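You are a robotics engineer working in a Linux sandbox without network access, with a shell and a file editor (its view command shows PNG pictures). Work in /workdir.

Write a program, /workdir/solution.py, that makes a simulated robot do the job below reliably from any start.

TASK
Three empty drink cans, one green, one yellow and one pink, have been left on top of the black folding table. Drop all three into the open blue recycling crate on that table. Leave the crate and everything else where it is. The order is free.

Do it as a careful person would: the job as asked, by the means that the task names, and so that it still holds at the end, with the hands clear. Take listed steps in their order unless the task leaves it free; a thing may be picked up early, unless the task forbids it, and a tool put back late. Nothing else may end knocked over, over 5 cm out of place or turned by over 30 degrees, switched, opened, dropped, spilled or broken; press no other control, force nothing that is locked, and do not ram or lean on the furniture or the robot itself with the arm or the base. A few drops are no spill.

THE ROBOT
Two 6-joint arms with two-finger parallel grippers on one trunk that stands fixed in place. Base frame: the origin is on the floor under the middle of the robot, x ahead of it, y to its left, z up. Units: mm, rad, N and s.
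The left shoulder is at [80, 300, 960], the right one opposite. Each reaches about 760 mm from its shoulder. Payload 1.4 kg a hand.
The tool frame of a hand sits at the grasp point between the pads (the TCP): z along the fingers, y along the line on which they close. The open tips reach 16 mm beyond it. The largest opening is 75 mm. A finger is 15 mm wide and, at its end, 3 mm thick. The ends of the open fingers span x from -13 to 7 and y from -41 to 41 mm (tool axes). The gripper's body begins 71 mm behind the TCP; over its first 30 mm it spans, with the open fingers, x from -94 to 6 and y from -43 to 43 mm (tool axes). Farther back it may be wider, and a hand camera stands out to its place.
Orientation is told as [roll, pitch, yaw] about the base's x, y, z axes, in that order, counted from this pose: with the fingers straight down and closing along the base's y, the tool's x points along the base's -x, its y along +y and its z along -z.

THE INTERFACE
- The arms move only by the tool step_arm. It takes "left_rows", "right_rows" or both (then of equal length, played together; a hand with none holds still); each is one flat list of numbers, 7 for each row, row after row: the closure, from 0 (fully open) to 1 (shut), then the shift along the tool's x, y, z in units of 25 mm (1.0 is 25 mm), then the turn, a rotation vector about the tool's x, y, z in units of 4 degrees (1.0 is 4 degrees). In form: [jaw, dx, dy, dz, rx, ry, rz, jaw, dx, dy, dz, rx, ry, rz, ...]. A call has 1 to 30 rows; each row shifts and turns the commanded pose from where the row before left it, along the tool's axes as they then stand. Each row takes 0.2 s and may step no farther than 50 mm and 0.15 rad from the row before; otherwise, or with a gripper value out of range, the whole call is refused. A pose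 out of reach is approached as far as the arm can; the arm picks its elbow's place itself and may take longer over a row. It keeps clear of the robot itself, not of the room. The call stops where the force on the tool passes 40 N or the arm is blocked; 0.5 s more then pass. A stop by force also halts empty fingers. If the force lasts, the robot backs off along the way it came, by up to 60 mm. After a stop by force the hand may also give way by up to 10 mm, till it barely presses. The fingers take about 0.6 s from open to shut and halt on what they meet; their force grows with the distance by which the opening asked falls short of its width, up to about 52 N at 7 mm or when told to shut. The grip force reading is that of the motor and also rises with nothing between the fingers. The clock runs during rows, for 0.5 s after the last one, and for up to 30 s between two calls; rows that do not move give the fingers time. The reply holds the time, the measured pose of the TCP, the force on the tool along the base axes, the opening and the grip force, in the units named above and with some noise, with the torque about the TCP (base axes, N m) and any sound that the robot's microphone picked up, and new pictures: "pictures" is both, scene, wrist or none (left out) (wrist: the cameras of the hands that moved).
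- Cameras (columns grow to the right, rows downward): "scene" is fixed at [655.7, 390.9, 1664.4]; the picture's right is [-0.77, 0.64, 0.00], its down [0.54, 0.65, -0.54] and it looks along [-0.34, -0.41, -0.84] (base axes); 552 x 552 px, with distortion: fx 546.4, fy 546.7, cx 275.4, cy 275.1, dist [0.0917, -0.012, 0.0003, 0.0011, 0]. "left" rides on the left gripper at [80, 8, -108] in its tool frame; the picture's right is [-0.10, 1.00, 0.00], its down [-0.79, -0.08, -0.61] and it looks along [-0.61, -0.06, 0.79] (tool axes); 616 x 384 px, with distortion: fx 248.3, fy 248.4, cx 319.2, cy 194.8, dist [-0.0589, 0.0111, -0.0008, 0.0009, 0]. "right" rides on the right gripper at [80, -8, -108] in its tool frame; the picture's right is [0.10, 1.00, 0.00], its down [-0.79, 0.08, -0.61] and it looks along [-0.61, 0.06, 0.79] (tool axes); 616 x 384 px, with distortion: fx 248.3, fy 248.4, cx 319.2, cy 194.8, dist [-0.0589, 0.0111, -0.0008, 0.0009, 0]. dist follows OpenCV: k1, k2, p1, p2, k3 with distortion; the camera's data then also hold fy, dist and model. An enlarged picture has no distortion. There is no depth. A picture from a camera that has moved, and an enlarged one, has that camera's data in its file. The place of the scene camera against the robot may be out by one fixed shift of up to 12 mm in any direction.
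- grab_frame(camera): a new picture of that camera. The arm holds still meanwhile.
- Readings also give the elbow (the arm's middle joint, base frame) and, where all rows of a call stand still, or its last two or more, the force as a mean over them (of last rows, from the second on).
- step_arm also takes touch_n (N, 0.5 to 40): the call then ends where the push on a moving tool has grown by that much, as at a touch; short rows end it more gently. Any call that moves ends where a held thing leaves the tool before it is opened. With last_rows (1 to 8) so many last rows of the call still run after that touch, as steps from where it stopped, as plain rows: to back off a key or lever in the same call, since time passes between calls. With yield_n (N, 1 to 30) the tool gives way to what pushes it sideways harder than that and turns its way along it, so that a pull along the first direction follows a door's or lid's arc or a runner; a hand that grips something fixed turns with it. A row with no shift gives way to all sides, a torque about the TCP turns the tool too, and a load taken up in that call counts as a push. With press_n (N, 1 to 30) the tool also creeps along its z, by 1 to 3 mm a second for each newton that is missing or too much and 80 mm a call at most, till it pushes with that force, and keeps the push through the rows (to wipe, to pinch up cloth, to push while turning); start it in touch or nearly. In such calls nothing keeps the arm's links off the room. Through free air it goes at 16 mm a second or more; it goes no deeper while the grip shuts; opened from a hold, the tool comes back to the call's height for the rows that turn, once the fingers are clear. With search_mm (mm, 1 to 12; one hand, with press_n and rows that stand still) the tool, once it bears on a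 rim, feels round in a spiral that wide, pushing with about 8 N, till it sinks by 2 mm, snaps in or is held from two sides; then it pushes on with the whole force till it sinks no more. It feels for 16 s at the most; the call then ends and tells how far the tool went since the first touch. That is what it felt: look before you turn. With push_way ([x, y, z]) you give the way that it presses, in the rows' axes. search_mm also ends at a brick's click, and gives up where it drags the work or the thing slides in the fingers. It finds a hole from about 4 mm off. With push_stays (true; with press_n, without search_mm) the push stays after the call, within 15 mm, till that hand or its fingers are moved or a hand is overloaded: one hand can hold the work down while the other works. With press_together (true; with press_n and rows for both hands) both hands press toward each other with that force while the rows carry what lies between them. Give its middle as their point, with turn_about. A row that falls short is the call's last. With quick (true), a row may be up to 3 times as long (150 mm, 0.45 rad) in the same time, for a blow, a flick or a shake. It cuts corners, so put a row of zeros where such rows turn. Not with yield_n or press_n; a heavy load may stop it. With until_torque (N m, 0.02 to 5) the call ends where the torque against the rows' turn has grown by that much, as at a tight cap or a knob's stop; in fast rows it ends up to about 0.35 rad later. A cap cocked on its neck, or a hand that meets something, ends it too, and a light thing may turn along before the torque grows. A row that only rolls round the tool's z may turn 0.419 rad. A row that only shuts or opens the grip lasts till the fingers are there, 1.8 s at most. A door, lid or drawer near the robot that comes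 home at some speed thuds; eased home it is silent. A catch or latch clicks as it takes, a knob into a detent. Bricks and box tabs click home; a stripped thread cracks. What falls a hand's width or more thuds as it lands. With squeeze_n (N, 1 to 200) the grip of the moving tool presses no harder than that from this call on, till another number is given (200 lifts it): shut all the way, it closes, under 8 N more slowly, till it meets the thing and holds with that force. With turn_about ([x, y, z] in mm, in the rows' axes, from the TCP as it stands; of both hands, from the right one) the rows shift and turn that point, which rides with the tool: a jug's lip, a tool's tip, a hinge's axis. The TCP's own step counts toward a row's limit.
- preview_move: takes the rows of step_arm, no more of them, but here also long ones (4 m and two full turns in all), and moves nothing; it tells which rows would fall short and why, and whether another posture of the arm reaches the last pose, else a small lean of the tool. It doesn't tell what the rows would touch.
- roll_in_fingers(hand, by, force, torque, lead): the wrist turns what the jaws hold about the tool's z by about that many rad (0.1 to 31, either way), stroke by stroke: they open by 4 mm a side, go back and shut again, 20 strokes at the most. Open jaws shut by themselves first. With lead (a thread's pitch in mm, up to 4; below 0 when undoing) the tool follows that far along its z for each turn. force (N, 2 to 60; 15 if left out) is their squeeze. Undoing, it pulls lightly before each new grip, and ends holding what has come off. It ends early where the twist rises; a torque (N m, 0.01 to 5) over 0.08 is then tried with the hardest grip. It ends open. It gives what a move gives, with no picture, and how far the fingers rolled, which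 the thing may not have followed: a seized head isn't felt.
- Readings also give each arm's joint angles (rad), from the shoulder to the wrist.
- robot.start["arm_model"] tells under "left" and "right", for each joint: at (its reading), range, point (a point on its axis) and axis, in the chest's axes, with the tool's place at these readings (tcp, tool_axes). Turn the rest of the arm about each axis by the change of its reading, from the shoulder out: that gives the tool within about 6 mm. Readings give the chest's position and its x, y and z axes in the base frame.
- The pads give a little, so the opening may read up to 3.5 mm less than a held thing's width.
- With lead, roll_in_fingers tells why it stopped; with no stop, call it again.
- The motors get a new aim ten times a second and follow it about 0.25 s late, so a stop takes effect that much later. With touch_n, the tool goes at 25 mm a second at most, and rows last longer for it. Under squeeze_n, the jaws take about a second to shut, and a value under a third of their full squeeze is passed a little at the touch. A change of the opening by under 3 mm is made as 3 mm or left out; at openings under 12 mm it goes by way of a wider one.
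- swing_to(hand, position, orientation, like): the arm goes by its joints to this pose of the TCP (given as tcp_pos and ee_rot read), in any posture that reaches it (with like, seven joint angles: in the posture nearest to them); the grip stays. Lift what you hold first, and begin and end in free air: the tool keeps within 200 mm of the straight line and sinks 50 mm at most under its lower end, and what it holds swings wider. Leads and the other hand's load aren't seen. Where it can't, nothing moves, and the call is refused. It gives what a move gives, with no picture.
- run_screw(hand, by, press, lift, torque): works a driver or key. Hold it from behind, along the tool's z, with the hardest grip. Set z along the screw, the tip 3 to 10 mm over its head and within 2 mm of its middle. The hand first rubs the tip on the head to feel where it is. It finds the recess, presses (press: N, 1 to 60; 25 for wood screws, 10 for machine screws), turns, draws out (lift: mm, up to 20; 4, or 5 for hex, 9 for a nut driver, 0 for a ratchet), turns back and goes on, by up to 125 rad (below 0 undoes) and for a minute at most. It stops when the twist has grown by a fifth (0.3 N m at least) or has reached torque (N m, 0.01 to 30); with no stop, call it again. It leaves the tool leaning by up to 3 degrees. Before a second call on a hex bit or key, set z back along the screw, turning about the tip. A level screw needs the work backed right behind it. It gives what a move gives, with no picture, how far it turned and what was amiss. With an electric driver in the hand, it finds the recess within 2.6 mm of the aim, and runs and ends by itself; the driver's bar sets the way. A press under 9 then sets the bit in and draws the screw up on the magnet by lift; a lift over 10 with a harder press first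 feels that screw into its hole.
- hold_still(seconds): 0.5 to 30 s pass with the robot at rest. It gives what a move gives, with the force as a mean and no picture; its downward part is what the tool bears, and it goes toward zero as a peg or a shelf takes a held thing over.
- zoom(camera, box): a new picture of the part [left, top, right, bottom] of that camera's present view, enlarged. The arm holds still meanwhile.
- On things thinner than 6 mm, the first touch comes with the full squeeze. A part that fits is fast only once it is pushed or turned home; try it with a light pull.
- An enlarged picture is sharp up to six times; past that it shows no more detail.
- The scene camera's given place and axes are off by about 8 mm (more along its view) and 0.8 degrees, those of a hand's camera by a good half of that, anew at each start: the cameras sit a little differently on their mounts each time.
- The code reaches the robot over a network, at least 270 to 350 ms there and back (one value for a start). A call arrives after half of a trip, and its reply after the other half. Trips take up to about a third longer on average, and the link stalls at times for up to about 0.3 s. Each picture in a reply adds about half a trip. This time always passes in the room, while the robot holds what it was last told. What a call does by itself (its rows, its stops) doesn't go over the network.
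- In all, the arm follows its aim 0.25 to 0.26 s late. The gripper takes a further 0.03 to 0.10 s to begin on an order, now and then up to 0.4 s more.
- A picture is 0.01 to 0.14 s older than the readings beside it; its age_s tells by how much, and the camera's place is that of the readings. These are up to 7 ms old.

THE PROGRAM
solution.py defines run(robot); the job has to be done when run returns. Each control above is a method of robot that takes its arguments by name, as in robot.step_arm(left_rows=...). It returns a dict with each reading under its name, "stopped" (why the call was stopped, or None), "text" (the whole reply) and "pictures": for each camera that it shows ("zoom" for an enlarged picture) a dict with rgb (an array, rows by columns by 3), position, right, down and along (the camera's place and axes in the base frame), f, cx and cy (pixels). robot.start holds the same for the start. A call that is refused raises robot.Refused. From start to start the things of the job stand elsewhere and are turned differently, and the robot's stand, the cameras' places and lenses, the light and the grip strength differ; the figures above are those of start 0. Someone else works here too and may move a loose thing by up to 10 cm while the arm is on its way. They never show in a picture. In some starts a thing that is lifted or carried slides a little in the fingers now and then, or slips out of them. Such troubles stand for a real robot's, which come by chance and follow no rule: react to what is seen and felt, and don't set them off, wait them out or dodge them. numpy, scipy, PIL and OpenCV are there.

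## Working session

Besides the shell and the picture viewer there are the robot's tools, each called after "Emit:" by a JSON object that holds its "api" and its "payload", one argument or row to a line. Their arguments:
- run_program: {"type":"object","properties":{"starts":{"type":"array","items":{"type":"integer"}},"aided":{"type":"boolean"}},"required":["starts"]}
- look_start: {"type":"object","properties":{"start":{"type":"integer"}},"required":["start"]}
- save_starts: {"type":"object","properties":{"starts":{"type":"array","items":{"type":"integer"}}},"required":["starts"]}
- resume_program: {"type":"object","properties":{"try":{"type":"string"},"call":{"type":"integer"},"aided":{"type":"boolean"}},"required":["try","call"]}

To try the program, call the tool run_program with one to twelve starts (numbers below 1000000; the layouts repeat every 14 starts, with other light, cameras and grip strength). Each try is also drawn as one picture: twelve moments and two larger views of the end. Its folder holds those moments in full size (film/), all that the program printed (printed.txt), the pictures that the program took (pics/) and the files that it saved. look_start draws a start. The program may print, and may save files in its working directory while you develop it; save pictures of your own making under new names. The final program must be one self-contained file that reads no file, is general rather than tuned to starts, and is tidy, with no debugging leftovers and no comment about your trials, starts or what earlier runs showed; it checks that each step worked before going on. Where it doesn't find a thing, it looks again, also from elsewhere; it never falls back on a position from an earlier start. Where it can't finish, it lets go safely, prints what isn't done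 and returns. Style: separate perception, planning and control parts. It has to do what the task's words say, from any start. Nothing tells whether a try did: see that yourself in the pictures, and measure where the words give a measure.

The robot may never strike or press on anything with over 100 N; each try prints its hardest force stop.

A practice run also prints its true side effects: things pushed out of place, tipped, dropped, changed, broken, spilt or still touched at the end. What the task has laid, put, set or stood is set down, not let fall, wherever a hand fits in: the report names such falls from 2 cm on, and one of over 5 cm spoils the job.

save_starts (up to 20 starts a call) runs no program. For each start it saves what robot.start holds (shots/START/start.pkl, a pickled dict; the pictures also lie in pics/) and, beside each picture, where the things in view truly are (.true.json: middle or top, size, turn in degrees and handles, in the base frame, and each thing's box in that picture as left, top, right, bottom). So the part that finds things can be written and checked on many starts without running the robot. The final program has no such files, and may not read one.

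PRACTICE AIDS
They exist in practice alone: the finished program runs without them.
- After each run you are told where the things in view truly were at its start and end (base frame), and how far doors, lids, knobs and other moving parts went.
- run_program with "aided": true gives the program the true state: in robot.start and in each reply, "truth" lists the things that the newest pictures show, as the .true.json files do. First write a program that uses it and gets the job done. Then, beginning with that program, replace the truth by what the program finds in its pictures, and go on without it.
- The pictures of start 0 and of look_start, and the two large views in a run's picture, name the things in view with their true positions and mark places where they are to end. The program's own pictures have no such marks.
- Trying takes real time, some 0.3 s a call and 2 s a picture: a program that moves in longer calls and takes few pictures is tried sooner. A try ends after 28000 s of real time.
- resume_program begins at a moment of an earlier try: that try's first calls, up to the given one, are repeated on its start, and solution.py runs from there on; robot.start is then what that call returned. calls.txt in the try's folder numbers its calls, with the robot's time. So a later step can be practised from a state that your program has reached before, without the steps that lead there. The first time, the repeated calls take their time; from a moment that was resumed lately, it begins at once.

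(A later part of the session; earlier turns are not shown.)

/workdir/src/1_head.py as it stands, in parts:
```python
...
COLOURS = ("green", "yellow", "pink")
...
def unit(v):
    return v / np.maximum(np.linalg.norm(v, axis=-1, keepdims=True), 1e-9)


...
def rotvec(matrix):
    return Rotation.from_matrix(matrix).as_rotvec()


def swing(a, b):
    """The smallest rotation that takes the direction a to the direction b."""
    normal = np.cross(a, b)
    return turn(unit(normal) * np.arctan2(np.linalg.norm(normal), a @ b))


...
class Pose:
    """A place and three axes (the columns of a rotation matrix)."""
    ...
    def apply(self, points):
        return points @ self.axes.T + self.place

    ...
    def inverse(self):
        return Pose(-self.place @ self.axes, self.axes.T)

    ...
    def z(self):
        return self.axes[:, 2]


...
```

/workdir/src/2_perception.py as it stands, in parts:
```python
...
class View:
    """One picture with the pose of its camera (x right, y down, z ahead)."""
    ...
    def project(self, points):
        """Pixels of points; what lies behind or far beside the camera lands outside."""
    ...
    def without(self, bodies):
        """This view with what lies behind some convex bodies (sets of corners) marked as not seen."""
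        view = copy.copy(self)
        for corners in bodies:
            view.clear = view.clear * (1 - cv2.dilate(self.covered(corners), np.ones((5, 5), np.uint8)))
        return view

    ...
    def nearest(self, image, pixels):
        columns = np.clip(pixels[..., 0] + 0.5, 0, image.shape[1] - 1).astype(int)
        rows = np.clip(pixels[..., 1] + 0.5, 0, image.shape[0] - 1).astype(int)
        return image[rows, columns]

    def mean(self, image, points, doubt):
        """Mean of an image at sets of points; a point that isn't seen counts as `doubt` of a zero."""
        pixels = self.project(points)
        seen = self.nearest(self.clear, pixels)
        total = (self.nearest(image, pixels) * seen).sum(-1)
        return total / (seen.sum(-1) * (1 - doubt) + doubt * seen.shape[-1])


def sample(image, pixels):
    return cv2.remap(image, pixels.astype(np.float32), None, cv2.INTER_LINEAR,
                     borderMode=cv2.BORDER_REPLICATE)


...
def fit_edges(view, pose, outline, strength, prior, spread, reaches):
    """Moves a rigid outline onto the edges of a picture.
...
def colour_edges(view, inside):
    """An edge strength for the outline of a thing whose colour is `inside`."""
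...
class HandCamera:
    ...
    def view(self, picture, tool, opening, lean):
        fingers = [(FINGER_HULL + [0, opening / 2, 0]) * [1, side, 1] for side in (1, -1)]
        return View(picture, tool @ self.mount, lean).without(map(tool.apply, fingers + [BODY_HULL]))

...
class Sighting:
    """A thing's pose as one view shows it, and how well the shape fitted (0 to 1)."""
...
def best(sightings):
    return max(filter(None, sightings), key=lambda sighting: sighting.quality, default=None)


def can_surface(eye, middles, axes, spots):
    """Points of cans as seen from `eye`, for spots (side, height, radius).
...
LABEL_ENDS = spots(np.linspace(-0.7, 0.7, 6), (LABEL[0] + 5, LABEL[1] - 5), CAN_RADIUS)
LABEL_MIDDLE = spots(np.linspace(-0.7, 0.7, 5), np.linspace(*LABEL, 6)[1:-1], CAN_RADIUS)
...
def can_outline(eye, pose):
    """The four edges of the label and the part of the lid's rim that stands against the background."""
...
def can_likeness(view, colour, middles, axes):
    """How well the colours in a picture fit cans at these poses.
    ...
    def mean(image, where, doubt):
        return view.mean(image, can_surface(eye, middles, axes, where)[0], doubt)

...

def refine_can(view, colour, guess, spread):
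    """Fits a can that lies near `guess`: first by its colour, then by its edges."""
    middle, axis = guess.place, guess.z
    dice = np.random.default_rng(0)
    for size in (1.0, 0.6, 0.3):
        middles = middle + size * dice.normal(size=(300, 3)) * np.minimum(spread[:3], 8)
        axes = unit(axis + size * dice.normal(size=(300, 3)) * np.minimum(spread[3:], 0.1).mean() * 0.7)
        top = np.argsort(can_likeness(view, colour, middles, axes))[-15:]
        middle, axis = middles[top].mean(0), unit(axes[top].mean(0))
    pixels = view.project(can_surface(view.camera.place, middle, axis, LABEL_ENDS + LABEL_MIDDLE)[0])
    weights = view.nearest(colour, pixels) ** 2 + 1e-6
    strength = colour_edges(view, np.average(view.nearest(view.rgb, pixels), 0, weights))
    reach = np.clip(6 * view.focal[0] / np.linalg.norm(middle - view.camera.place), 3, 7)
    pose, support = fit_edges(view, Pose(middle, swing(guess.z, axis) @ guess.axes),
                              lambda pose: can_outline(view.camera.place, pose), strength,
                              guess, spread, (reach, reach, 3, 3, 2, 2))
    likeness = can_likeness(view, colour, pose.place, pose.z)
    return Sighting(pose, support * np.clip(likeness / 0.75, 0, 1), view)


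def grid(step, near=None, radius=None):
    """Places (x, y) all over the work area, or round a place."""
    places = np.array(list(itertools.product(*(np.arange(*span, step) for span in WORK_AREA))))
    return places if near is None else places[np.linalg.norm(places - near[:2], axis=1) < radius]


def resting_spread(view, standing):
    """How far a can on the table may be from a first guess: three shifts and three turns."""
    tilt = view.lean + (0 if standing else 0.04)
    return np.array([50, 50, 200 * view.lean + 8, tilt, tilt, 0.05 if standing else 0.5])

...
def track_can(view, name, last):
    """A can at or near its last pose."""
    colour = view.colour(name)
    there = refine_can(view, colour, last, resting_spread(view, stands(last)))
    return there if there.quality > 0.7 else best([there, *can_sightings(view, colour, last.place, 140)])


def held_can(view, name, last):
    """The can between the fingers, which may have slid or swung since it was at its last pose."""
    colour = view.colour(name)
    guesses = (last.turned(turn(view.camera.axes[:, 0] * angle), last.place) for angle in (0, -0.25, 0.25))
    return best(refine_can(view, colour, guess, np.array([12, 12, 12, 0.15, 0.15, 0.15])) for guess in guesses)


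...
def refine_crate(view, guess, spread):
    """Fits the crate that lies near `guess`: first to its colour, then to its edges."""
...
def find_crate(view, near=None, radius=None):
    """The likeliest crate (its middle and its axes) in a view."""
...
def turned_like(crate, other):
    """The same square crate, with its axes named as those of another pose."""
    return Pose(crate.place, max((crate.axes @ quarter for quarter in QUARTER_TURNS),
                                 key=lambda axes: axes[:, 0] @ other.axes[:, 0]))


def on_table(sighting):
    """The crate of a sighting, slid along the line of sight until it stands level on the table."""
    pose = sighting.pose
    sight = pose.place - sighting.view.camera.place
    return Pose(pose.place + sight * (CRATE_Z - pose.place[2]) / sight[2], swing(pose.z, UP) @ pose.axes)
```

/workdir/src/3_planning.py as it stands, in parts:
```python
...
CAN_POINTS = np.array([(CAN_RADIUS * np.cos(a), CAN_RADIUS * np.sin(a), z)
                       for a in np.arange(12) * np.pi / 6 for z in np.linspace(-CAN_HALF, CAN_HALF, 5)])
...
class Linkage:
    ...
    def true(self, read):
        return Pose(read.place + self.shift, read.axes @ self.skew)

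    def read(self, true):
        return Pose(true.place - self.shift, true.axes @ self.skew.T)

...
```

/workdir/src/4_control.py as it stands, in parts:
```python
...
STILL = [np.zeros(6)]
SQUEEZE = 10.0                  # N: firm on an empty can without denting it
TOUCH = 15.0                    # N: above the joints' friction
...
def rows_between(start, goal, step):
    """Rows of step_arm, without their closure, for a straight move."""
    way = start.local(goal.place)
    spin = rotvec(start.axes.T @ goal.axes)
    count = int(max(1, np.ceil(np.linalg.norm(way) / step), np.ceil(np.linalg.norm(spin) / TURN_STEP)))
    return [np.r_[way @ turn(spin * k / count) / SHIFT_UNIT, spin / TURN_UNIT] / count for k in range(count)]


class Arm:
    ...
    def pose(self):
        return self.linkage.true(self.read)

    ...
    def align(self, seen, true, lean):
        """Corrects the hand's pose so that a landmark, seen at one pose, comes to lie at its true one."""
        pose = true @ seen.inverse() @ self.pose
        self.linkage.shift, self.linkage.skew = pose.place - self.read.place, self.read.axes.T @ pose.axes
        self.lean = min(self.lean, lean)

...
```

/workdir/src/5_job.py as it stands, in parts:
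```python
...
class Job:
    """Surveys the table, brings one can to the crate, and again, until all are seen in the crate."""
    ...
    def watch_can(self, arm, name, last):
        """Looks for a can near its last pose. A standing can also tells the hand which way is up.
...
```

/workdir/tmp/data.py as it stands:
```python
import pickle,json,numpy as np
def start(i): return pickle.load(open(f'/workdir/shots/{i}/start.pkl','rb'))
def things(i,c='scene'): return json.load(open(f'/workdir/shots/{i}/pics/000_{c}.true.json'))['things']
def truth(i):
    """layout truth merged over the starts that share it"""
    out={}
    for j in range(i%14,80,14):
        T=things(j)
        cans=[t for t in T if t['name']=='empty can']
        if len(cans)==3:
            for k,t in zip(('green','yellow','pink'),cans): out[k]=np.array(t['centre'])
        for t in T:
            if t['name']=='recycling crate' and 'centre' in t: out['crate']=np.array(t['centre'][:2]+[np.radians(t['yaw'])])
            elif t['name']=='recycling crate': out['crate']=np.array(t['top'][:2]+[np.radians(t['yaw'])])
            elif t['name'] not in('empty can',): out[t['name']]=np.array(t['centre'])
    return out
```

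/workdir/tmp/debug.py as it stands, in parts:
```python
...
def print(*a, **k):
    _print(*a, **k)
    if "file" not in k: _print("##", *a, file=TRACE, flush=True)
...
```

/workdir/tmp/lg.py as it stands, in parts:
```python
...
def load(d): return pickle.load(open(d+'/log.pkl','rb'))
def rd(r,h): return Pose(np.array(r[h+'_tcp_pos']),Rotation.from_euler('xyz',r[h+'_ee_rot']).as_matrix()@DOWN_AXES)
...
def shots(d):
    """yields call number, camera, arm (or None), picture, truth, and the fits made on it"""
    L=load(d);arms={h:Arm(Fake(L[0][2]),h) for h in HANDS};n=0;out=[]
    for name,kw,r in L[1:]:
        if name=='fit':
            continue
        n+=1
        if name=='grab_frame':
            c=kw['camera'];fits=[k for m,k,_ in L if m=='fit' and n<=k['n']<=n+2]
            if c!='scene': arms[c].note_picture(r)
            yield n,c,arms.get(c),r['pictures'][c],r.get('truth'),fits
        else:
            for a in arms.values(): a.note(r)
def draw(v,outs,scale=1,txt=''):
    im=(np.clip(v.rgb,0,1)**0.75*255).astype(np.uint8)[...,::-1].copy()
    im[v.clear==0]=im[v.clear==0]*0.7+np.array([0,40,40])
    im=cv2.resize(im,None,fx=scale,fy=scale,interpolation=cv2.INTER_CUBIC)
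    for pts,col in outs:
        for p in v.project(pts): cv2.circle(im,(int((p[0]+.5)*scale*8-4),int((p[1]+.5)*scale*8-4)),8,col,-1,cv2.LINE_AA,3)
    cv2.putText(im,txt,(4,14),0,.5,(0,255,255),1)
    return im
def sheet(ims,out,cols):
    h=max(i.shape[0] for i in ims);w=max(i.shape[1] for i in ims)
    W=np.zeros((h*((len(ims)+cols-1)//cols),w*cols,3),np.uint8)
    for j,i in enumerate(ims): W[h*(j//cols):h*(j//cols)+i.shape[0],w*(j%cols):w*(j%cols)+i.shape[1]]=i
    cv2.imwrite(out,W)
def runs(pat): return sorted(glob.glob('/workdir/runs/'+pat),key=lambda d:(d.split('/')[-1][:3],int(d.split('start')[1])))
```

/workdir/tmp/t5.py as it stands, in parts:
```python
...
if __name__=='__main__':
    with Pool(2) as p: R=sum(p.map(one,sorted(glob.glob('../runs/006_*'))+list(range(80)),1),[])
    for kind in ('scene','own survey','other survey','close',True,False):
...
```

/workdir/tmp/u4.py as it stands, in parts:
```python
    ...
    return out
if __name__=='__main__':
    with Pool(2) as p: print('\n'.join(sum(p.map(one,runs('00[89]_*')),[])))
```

View /workdir/tmp/o.png

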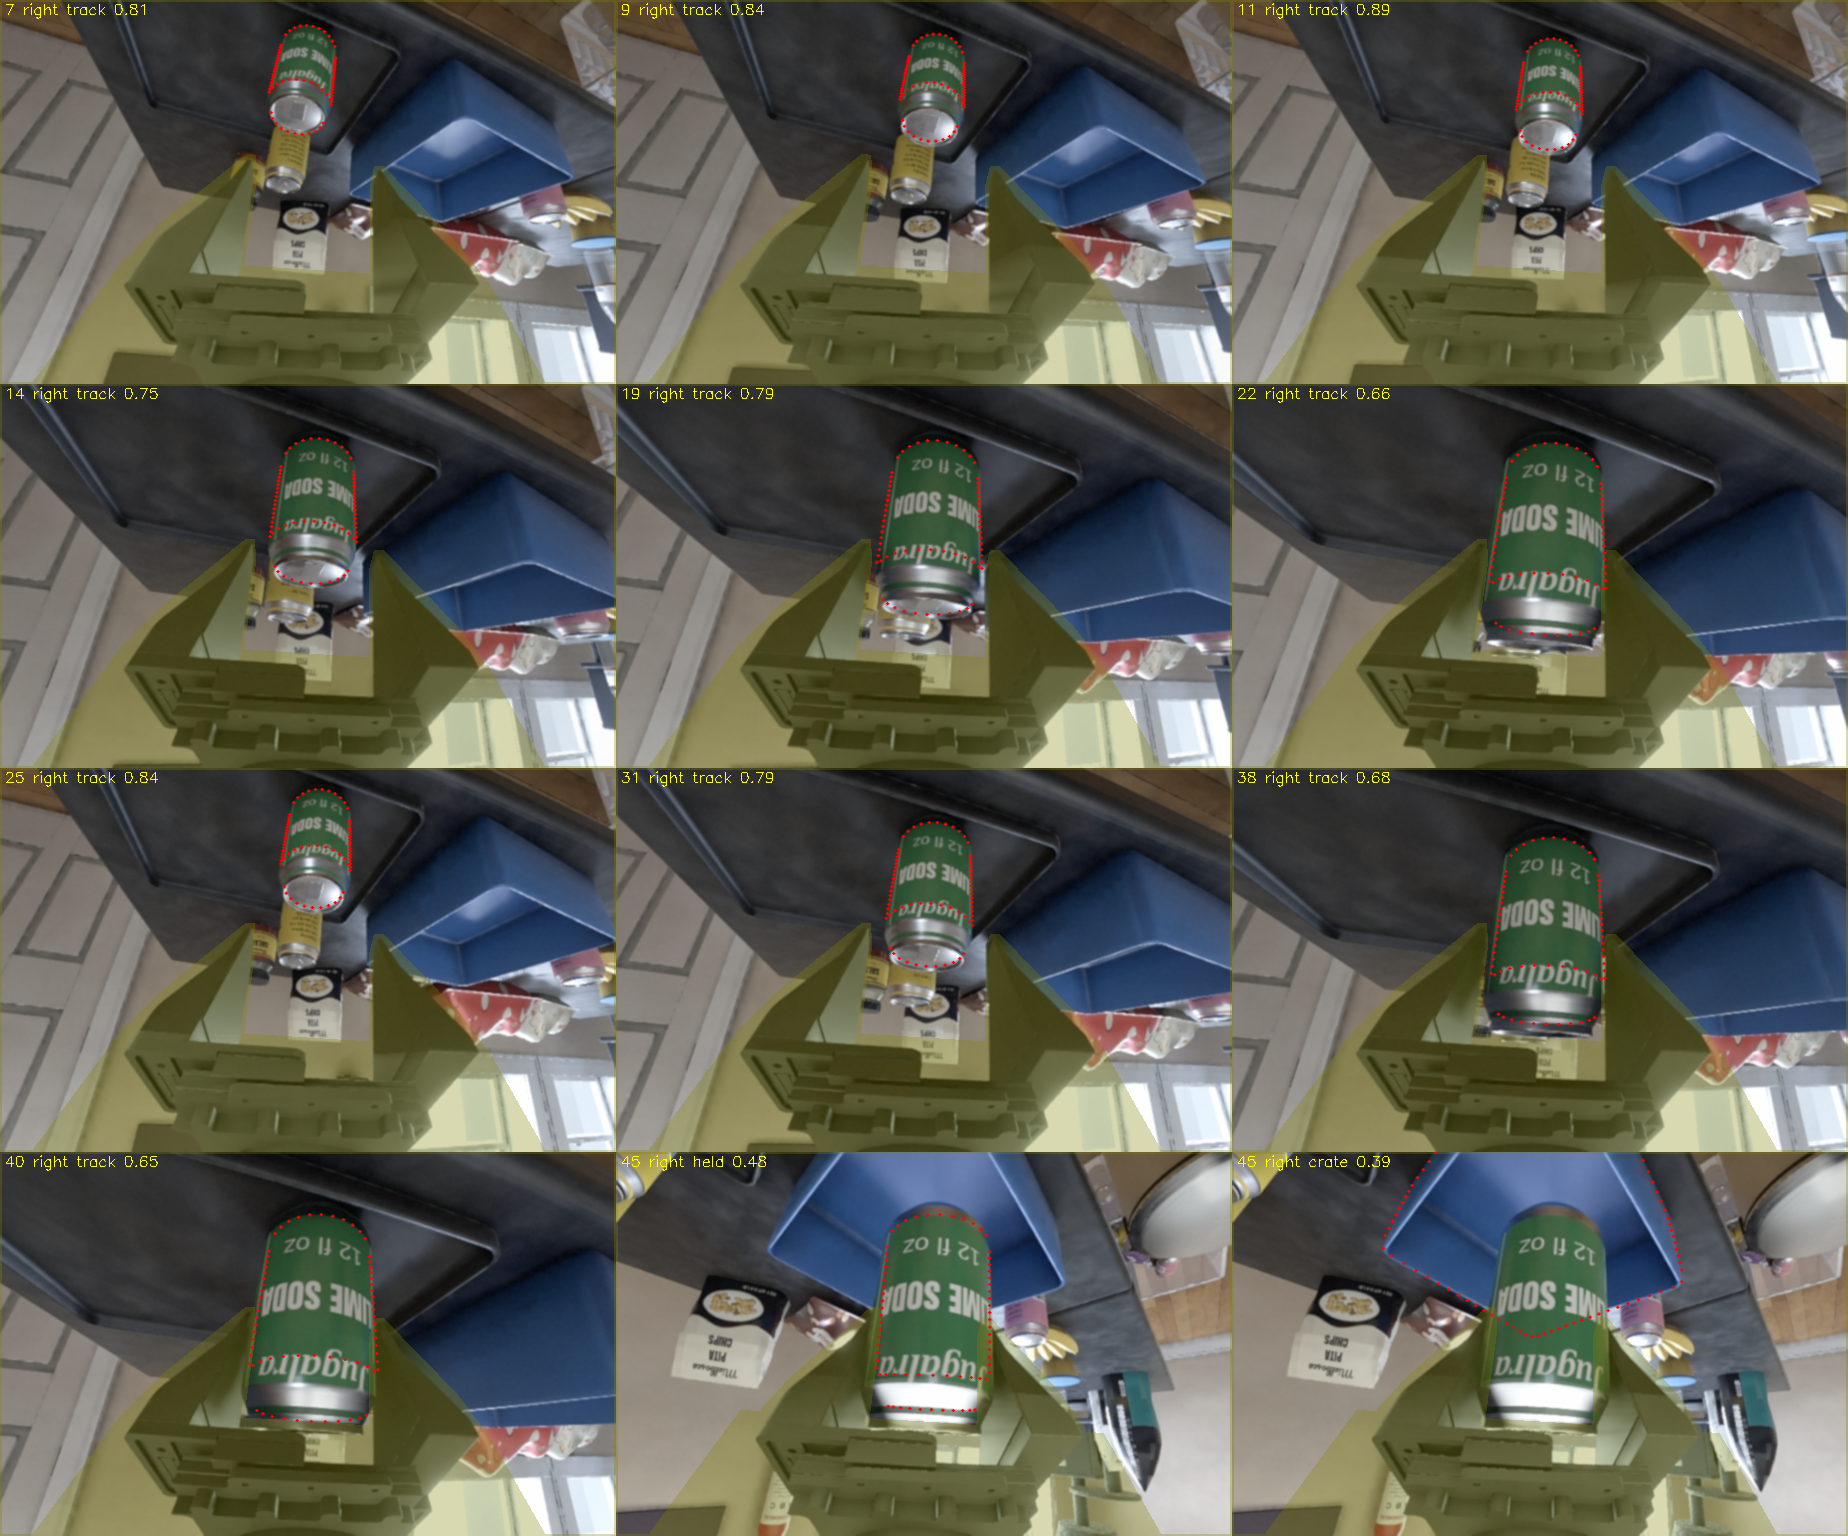

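```bash
cd /workdir/tmp && cat > rp.py <<'E'
from lg import *
import lg, multiprocessing as mp
cv2.setNumThreads(1)
def replay(d):
    out=[];seq=None;job=Job.__new__(Job);lastn=-99
    for n,c,arm,pic,tr,fits in shots(d):
        if not arm: continue
        for f in fits:
            if f['n']!=n or f['kind'] not in ('track','held'): continue
            name=f['extra'][0];arm.look=arm.view
            if f['kind']=='track':
                if seq is None or seq['name']!=name or seq['held'] or n-lastn>8:
                    tool=Pose(*f['cam'])@arm.camera.mount.inverse()
                    arm.linkage.shift,arm.linkage.skew=tool.place-arm.read.place,arm.read.axes.T@tool.axes
                    arm.lean=f['lean'];can=Pose(*f['extra'][1])
                    seq=dict(d=d.split('/')[-1],name=name,rows=[],held=[],skew0=rotvec(arm.linkage.skew));out.append(seq)
                lastn=n
                v=arm.view();s=track_can(v,name,can)
                new,sur=job.watch_can(arm,name,can)
                dist=np.linalg.norm(v.camera.place-s.pose.place)
                seq['rows'].append((n,s.quality,dist,*(s.pose.place-can.place),np.degrees(np.arccos(min(1,abs(s.pose.z[2]))))))
                if new: can=new
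                seq['dskew']=np.degrees(rotvec(arm.linkage.skew)-seq['skew0'])
                held=arm.pose.inverse()@can
            elif seq and not seq['held']:
                s=held_can(arm.view(),name,arm.pose@held);h=arm.pose.inverse()@s.pose
                seq['held'].append((n,s.quality,*(h.place-held.place),np.degrees(np.arccos(min(1,h.z@held.z)))))
    return out
if __name__=='__main__':
    ds=[d for p in sys.argv[1:] for d in runs(p)]
    with mp.Pool(2) as P: S=sum(P.map(replay,ds),[])
    pickle.dump(S,open('rp.pkl','wb'))
    for name in COLOURS:
        R=np.array([r for s in S if s['name']==name for r in s['rows'][2:] if np.linalg.norm(r[3:6])<30])
        H=np.array([r for s in S if s['name']==name for r in s['held']])
        pc=lambda a,q=(50,90,97,100):np.percentile(a,q).round(2).tolist()
        print(name,len(R),'q',pc(R[:,1],(50,10,3,0)),'step',pc(np.linalg.norm(R[:,3:6],axis=1)),'tilt',pc(R[:,6]))
        print('   held',len(H),'q',pc(H[:,1],(50,10,3,0)),'d',pc(np.linalg.norm(H[:,2:5],axis=1)),'ang',pc(H[:,5]))
    for s in S:
        R=np.array(s['rows'][2:]).reshape(-1,7);st=np.linalg.norm(R[:,3:6],axis=1)
        if ((st>5)&(st<30)).any() or (s['held'] and (s['held'][0][5]>5 or np.linalg.norm(s['held'][0][2:5])>6)): print(s['d'],s['name'],[(int(r[0]),round(float(r[1]),2),round(float(x),1)) for r,x in zip(R,st) if 5<x<30][:6],np.array(s['held']),s['dskew'])
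E
time python rp.py '008_*' '009_*' '010_*'
```

```text
green 107 q [0.83, 0.67, 0.6, 0.54] step [1.1, 4.42, 8.05, 16.17] tilt [0.24, 1.18, 1.99, 2.45]
   held 26 q [0.67, 0.46, 0.41, 0.37] d [4.48, 6.78, 10.09, 14.16] ang [2.16, 6.91, 10.17, 15.44]
yellow 244 q [0.6, 0.36, 0.32, 0.27] step [1.19, 5.37, 12.73, 14.63] tilt [0.17, 0.98, 1.21, 2.57]
   held 34 q [0.75, 0.63, 0.6, 0.49] d [3.29, 4.95, 5.52, 5.94] ang [1.36, 2.9, 3.57, 8.52]
pink 97 q [0.83, 0.71, 0.67, 0.59] step [0.82, 2.28, 2.36, 5.74] tilt [0.15, 0.29, 0.41, 0.45]
   held 26 q [0.67, 0.56, 0.53, 0.48] d [2.36, 4.24, 6.43, 9.69] ang [0.74, 2.78, 3.98, 5.97]
008_start1 pink [(12, 0.8, 5.7)] [[27.   0.6 -0.3 -0.3  2.3  3.3]] [ 0.1  0.4 -0.1]
009_start3 green [] [[20.   0.6 -0.   0.1  3.5  6.9]] [ 1.2 -0.5 -0.6]
009_start3 pink [] [[46.   0.5 -0.3 -0.8  9.6  6. ]] [ 0.1  0.5 -0.1]
009_start4 yellow [] [[75.   0.5  5.5 -2.1 -0.9  8.5]] [ 0.3  0.9 -0.1]
009_start6 green [] [[49.   0.4  4.3  2.5  2.6  8.4]] [ 0.3 -0.7 -0.1]
009_start12 green [] [[25.   0.6  2.1  0.9  3.3  6.9]] [ 2.   1.3 -1.2]
010_start16 yellow [(109, 0.46, 14.5), (123, 0.35, 5.1), (131, 0.35, 5.2), (138, 0.57, 12.7), (144, 0.51, 11.3), (167, 0.32, 5.2)] [] [-2.6  4.5  1.2]
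010_start17 green [(14, 0.75, 6.3), (22, 0.66, 11.3), (25, 0.84, 16.2), (31, 0.79, 8.2), (38, 0.68, 11.1)] [[45.   0.5 -2.9  2.2  7.9 15.4]] [ 1.5  5.2 -0.9]
010_start21 green [] [[48.   0.4 -8.1  3.2 11.2  3. ]] [ 2.4  2.  -1.3]
010_start24 green [(14, 0.77, 6.2), (21, 0.54, 7.6)] [[25.   0.6  2.8 -1.7 -7.   2.8]] [ 2.3  6.1 -1.2]
real	1m30.406s
user	2m17.624s
sys	0m4.258s
```

```bash
cd /workdir && cp -r src /workdir/tmp/src_010 && python - <<'E'
import re
p='src/2_perception.py';s=open(p).read()
old=s[s.index('def refine_can('):s.index('def grid(')]
new='''def refine_can(view, colour, guess, spread):
    """Fits a can that lies near `guess`: first by its colour, then by its edges.

    The lettering is filled in, so that it doesn't pass for the label's end.
    """
    middle, axis = guess.place, guess.z
    scale = view.focal[0] / np.linalg.norm(middle - view.camera.place)
    colour = cv2.morphologyEx(colour, cv2.MORPH_CLOSE, np.ones((2 * round(2 * scale) + 1,) * 2, np.uint8))
    dice = np.random.default_rng(0)
    for size in (1.0, 0.6, 0.3):
        middles = middle + size * dice.normal(size=(300, 3)) * np.minimum(spread[:3], 8)
        axes = unit(axis + size * dice.normal(size=(300, 3)) * np.minimum(spread[3:], 0.1).mean() * 0.7)
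        top = np.argsort(can_likeness(view, colour, middles, axes))[-15:]
        middle, axis = middles[top].mean(0), unit(axes[top].mean(0))
    pixels = view.project(can_surface(view.camera.place, middle, axis, LABEL_ENDS + LABEL_MIDDLE)[0])
    weights = view.nearest(colour, pixels) ** 2 + 1e-6
    contrast = colour_edges(view, np.average(view.nearest(view.rgb, pixels), 0, weights))

    def strength(pixels, normals):
        return contrast(pixels, normals) * (1 - 0.85 * sample(colour, pixels + (2 + scale) * normals))

    reach = np.clip(6 * scale, 3, 7)
    pose, support = fit_edges(view, Pose(middle, swing(guess.z, axis) @ guess.axes),
                              lambda pose: can_outline(view.camera.place, pose), strength,
                              guess, spread, (reach, reach, 3, 3, 2, 2))
    likeness = can_likeness(view, colour, pose.place, pose.z)
    return Sighting(pose, support * np.clip(likeness / 0.75, 0, 1), view)


'''
open(p,'w').write(s.replace(old,new))
E
cd tmp && time python rp.py '008_*' '009_*' '010_*'
```

```text
green 107 q [0.87, 0.76, 0.7, 0.65] step [1.01, 3.18, 4.22, 4.81] tilt [0.19, 0.49, 1.02, 2.0]
   held 26 q [0.73, 0.54, 0.47, 0.41] d [4.44, 5.83, 7.33, 8.16] ang [1.9, 5.91, 7.67, 9.74]
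yellow 244 q [0.58, 0.36, 0.31, 0.21] step [1.2, 5.3, 12.78, 14.63] tilt [0.16, 1.03, 1.7, 5.31]
   held 34 q [0.75, 0.64, 0.63, 0.57] d [2.47, 4.68, 5.09, 6.72] ang [0.53, 2.6, 2.78, 2.86]
pink 97 q [0.83, 0.71, 0.66, 0.59] step [0.84, 2.23, 2.43, 5.75] tilt [0.15, 0.3, 0.38, 0.49]
   held 26 q [0.67, 0.55, 0.52, 0.48] d [2.25, 3.03, 4.94, 5.15] ang [0.67, 1.62, 1.85, 2.09]
008_start1 pink [(12, 0.8, 5.7)] [[27.   0.6 -1.4 -0.4  1.1  0.4]] [ 0.1  0.5 -0.1]
009_start4 green [] [[48.   0.5  2.7  2.8  5.9  5.9]] [ 1.  -1.3 -0.5]
010_start16 yellow [(109, 0.42, 14.6), (123, 0.33, 5.1), (131, 0.34, 5.2), (138, 0.52, 12.8), (144, 0.43, 11.4), (174, 0.58, 13.2)] [] [-2.6  4.7  1.2]
010_start17 green [] [[45.   0.6  0.1  2.2  7.9  7. ]] [ 1.9 -0.6 -1. ]
010_start24 green [] [[25.   0.6  2.8 -0.4  1.5  9.7]] [ 0.4 -0.6 -0.2]
010_start24 yellow [(51, 0.51, 6.9)] [[55.   0.8 -3.9 -0.  -5.5  0.5]] [-1.9 -5.9  0.9]
010_start25 green [] [[23.   0.5  4.4  0.4  3.6  5.9]] [ 1.1 -0.2 -0.6]
real	1m27.293s
user	2m11.624s
sys	0m4.019s
```

```bash
cd /workdir/tmp && cat > v3.py <<'E'
from lg import *
import pickle
# replay one approach and draw chosen looks
def show(d,ns):
    ims=[];seq=None;job=Job.__new__(Job);lastn=-99;name0=None;done=True
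    for n,c,arm,pic,tr,fits in shots(d):
        if not arm: continue
        for f in fits:
            if f['n']!=n or f['kind'] not in ('track','held'): continue
            name=f['extra'][0];arm.look=arm.view
            if f['kind']=='track':
                if name0!=name or done or n-lastn>8:
                    tool=Pose(*f['cam'])@arm.camera.mount.inverse()
                    arm.linkage.shift,arm.linkage.skew=tool.place-arm.read.place,arm.read.axes.T@tool.axes
                    arm.lean=f['lean'];can=Pose(*f['extra'][1]);name0=name;done=False
                lastn=n
                v=arm.view();s=track_can(v,name,can)
                new,sur=job.watch_can(arm,name,can)
                if new: can=new
                held=arm.pose.inverse()@can
            else:
                v=arm.view();s=held_can(v,name,arm.pose@held);done=True
            if n in ns: ims.append(draw(v,[(can_outline(v.camera.place,s.pose)[0],(0,0,255))],2,f"{d[-12:]} {n} {f['kind']} {s.quality:.2f}")[40:640,330:930]);cv2.putText(ims[-1],f"{d[-12:]} {n} {f['kind']} {s.quality:.2f}",(4,14),0,.5,(0,255,255),1)
    return ims
ims=[]
for a in sys.argv[1:]:
    d,ns=a.split(':');ims+=show('../runs/'+d,[int(x) for x in ns.split(',')])
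sheet(ims,'o.png',3)
E
python v3.py 010_start17:40,45 010_start24:25,49,51,55 010_start25:23 009_start4:48 010_start16:144
```

```text
(no output)
```

View /workdir/tmp/o.png

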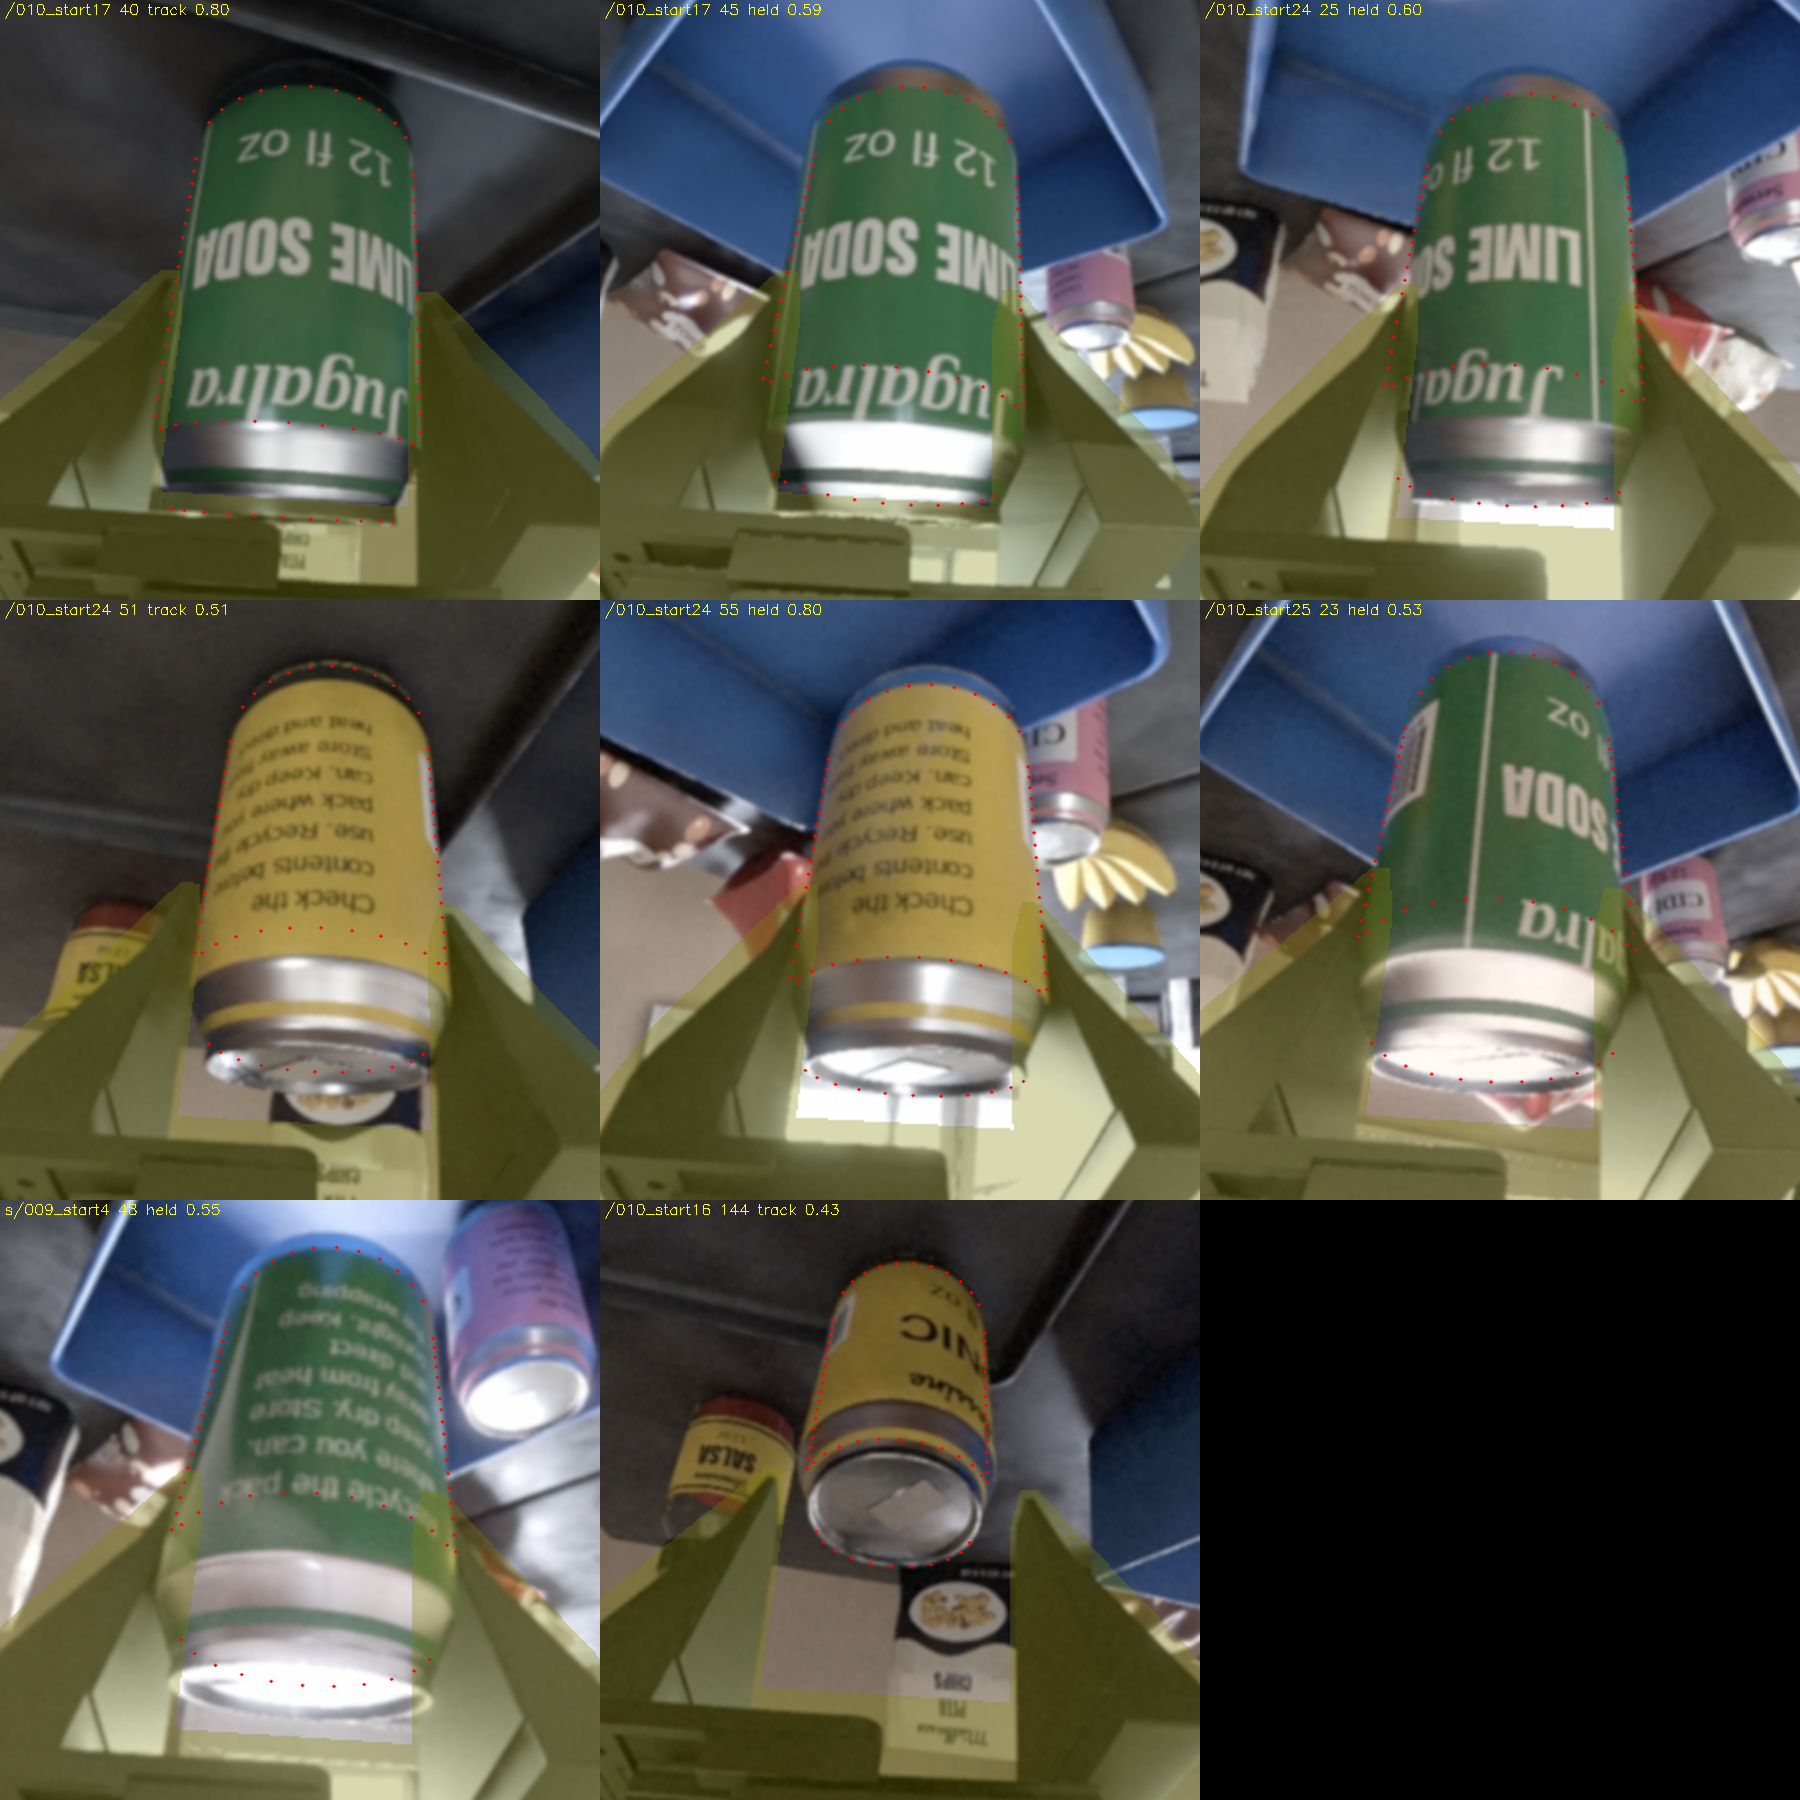

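```bash
cd /workdir && python - <<'E'
p='src/2_perception.py';s=open(p).read()
old=s[s.index('    reach = np.clip(6 * scale, 3, 7)'):s.index('def grid(')]
new='''    def fitted(start, reach):
        pose, support = fit_edges(view, start, lambda pose: can_outline(view.camera.place, pose), strength,
                                  guess, spread, np.maximum(reach * np.array([1, 1, 0.5, 0.3, 0, 0]), (3, 3, 3, 3, 2, 2)))
        likeness = can_likeness(view, colour, pose.place, pose.z)
        return Sighting(pose, support * np.clip(likeness / 0.75, 0, 1), view)

    return best([fitted(guess, 3 * scale), fitted(Pose(middle, swing(guess.z, axis) @ guess.axes), 7 * scale)])


'''
open(p,'w').write(s.replace(old,new))
E
cd tmp && time python rp.py '008_*' '009_*' '010_*'
```

```text
green 107 q [0.87, 0.77, 0.71, 0.67] step [1.01, 2.88, 4.0, 5.13] tilt [0.18, 0.47, 0.66, 1.6]
   held 26 q [0.76, 0.58, 0.54, 0.48] d [3.82, 5.41, 5.66, 5.84] ang [1.72, 2.46, 3.58, 5.39]
yellow 235 q [0.85, 0.64, 0.47, 0.35] step [1.33, 11.61, 21.77, 22.71] tilt [0.14, 0.4, 1.39, 7.35]
   held 34 q [0.75, 0.64, 0.63, 0.57] d [2.6, 4.82, 5.1, 5.42] ang [0.98, 2.62, 2.86, 3.45]
pink 97 q [0.83, 0.71, 0.66, 0.61] step [0.84, 2.26, 2.68, 5.74] tilt [0.15, 0.3, 0.39, 1.92]
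   held 26 q [0.67, 0.55, 0.54, 0.53] d [2.57, 4.08, 4.73, 4.88] ang [0.94, 2.26, 2.67, 3.08]
008_start1 pink [(12, 0.8, 5.7)] [[27.   0.6 -2.2 -0.8  3.6  2.2]] [ 0.1  0.5 -0.1]
009_start4 green [] [[48.   0.6  1.2  2.2  0.6  5.4]] [ 1.2 -1.4 -0.6]
010_start16 yellow [(109, 0.43, 14.6), (123, 0.37, 5.1), (131, 0.35, 5.2), (138, 0.61, 11.6), (140, 0.63, 5.8), (144, 0.62, 6.8)] [] [-2.8 14.8  0.9]
010_start17 green [(25, 0.94, 5.1)] [[45.   0.8 -0.7  1.4  2.   1.3]] [ 1.9 -0.6 -0.9]
real	1m21.062s
user	2m14.198s
sys	0m4.277s
```

```bash
cd /workdir/tmp && cat > hv.py <<'E'
# collects hover situations: replays the approach, stores arm, held, pictures, read pose at release, and the true result
from lg import *
import multiprocessing as mp
cv2.setNumThreads(1)
def replay(d):
    out=[];job=Job.__new__(Job);lastn=-99;name0=None;done=True
    L=[l for l in load(d) if l[0]!='fit'];i=int(d.split('start')[1]);T=layout(i)
    for n,c,arm,pic,tr,fits in shots(d):
        if not arm: continue
        for f in fits:
            if f['n']!=n or f['kind'] not in ('track','held'): continue
            name=f['extra'][0];arm.look=arm.view
            if f['kind']=='track':
                if name0!=name or done or n-lastn>8:
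                    tool=Pose(*f['cam'])@arm.camera.mount.inverse()
                    arm.linkage.shift,arm.linkage.skew=tool.place-arm.read.place,arm.read.axes.T@tool.axes
                    arm.lean=f['lean'];can=Pose(*f['extra'][1]);name0=name;done=False
                lastn=n
                new,sur=job.watch_can(arm,name,can)
                if new: can=new
                held=arm.pose.inverse()@can
            elif not done:
                done=True
                m=next((k for k in range(n+1,len(L)) if L[k][0]=='step_arm' and L[k][1].get(c+'_rows',[1])[0]==0),None)
                if m is None or m-n>7 or sum(L[k][0]=='grab_frame' for k in range(n,m))>2: continue
                trs=[t for _,_,r in L[m+1:m+9] for t in r.get('truth') or []]
                cans=[np.array(t['centre']) for t in trs if t['name']=='empty can']
                cr=[t for t in trs if 'crate' in t['name']][0]
                del arm.look
                a=copy.copy(arm);a.robot=None;a.linkage=copy.copy(arm.linkage);a.camera=copy.copy(arm.camera);a.camera.gradients=[]
                out.append(dict(d=d.split('/')[-1],n=n,name=name,arm=a,held=held,scene=L[n+1][2]['pictures']['scene'],read=rd(L[m-1][2],c),cans=cans,crate=np.r_[cr['centre'][:2],790]))
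    return out
if __name__=='__main__':
    ds=[d for p in sys.argv[1:] for d in runs(p)]
    with mp.Pool(2) as P: S=sum(P.map(replay,ds),[])
    pickle.dump(S,open('hv.pkl','wb'));print(len(S))
E
time python hv.py '008_*' '009_*' '010_*'
cat > hv2.py <<'E'
from lg import *
S=pickle.load(open('hv.pkl','rb'));E=[];ims=[]
for s in S:
    arm,held,name=s['arm'],s['held'],s['name']
    sv=View(s['scene']);crate=on_table(find_crate(sv,s['crate'],60))
    def err(h):
        p=(arm.linkage.true(s['read'])@h).place-crate.place
        c=min(s['cans'],key=lambda c:np.linalg.norm(c-s['crate']-p));return (c-s['crate']-p)
    e0=err(held)
    v=arm.view();can=held_can(v,name,arm.pose@held);h=arm.pose.inverse()@can.pose
    g=arm.pose@h
    sc=refine_can(sv,sv.colour(name),g,np.array([25,25,4,.03,.03,.03]))
    e2=err(h)-(sc.pose.place-g.place)
    v=v.without([(arm.pose@h).apply(CAN_POINTS*1.1)])
    f=refine_crate(v,crate,[15,15,4,.012,.012,.03])
    arm.align(turned_like(f.pose,crate),crate,1);e1=err(h)
    E.append([np.linalg.norm(e[:2]) for e in (e0,e1,e2)]+[f.quality,sc.quality])
    print(s['d'],name,arm.hand,e0,f'| hand q {f.quality:.2f}',e1,f'| scene q {sc.quality:.2f}',e2)
    if len(ims)<24: 
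        u=sv.project(g.place).astype(int);ims.append(draw(sv,[(can_outline(sv.camera.place,sc.pose)[0],(0,0,255))],2)[max(0,2*u[1]-150):2*u[1]+150,max(0,2*u[0]-150):2*u[0]+150])
E=np.array(E);print(np.percentile(E,[0,10,50,75,90,100],axis=0).round(2).tolist())
sheet(ims,'o.png',6)
E
python hv2.py
```

```text
multiprocessing.pool.RemoteTraceback: 
"""
Traceback (most recent call last):
  File "/workdir/tmp/hv.py", line 31, in replay
    out.append(dict(d=d.split('/')[-1],n=n,name=name,arm=a,held=held,scene=L[n+1][2]['pictures']['scene'],read=rd(L[m-1][2],c),cans=cans,crate=np.r_[cr['centre'][:2],790]))
                                                                                                                                                     ~~^^^^^^^^^^
KeyError: 'centre'
"""

The above exception was the direct cause of the following exception:

Traceback (most recent call last):
  File "/workdir/tmp/hv.py", line 35, in <module>
    with mp.Pool(2) as P: S=sum(P.map(replay,ds),[])
                                ~~~~~^^^^^^^^^^^
KeyError: 'centre'

real	0m7.582s
user	0m11.613s
sys	0m1.536s
Traceback (most recent call last):
  File "/workdir/tmp/hv2.py", line 2, in <module>
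    S=pickle.load(open('hv.pkl','rb'));E=[];ims=[]
                  ~~~~^^^^^^^^^^^^^^^
FileNotFoundError: [Errno 2] No such file or directory: 'hv.pkl'
```

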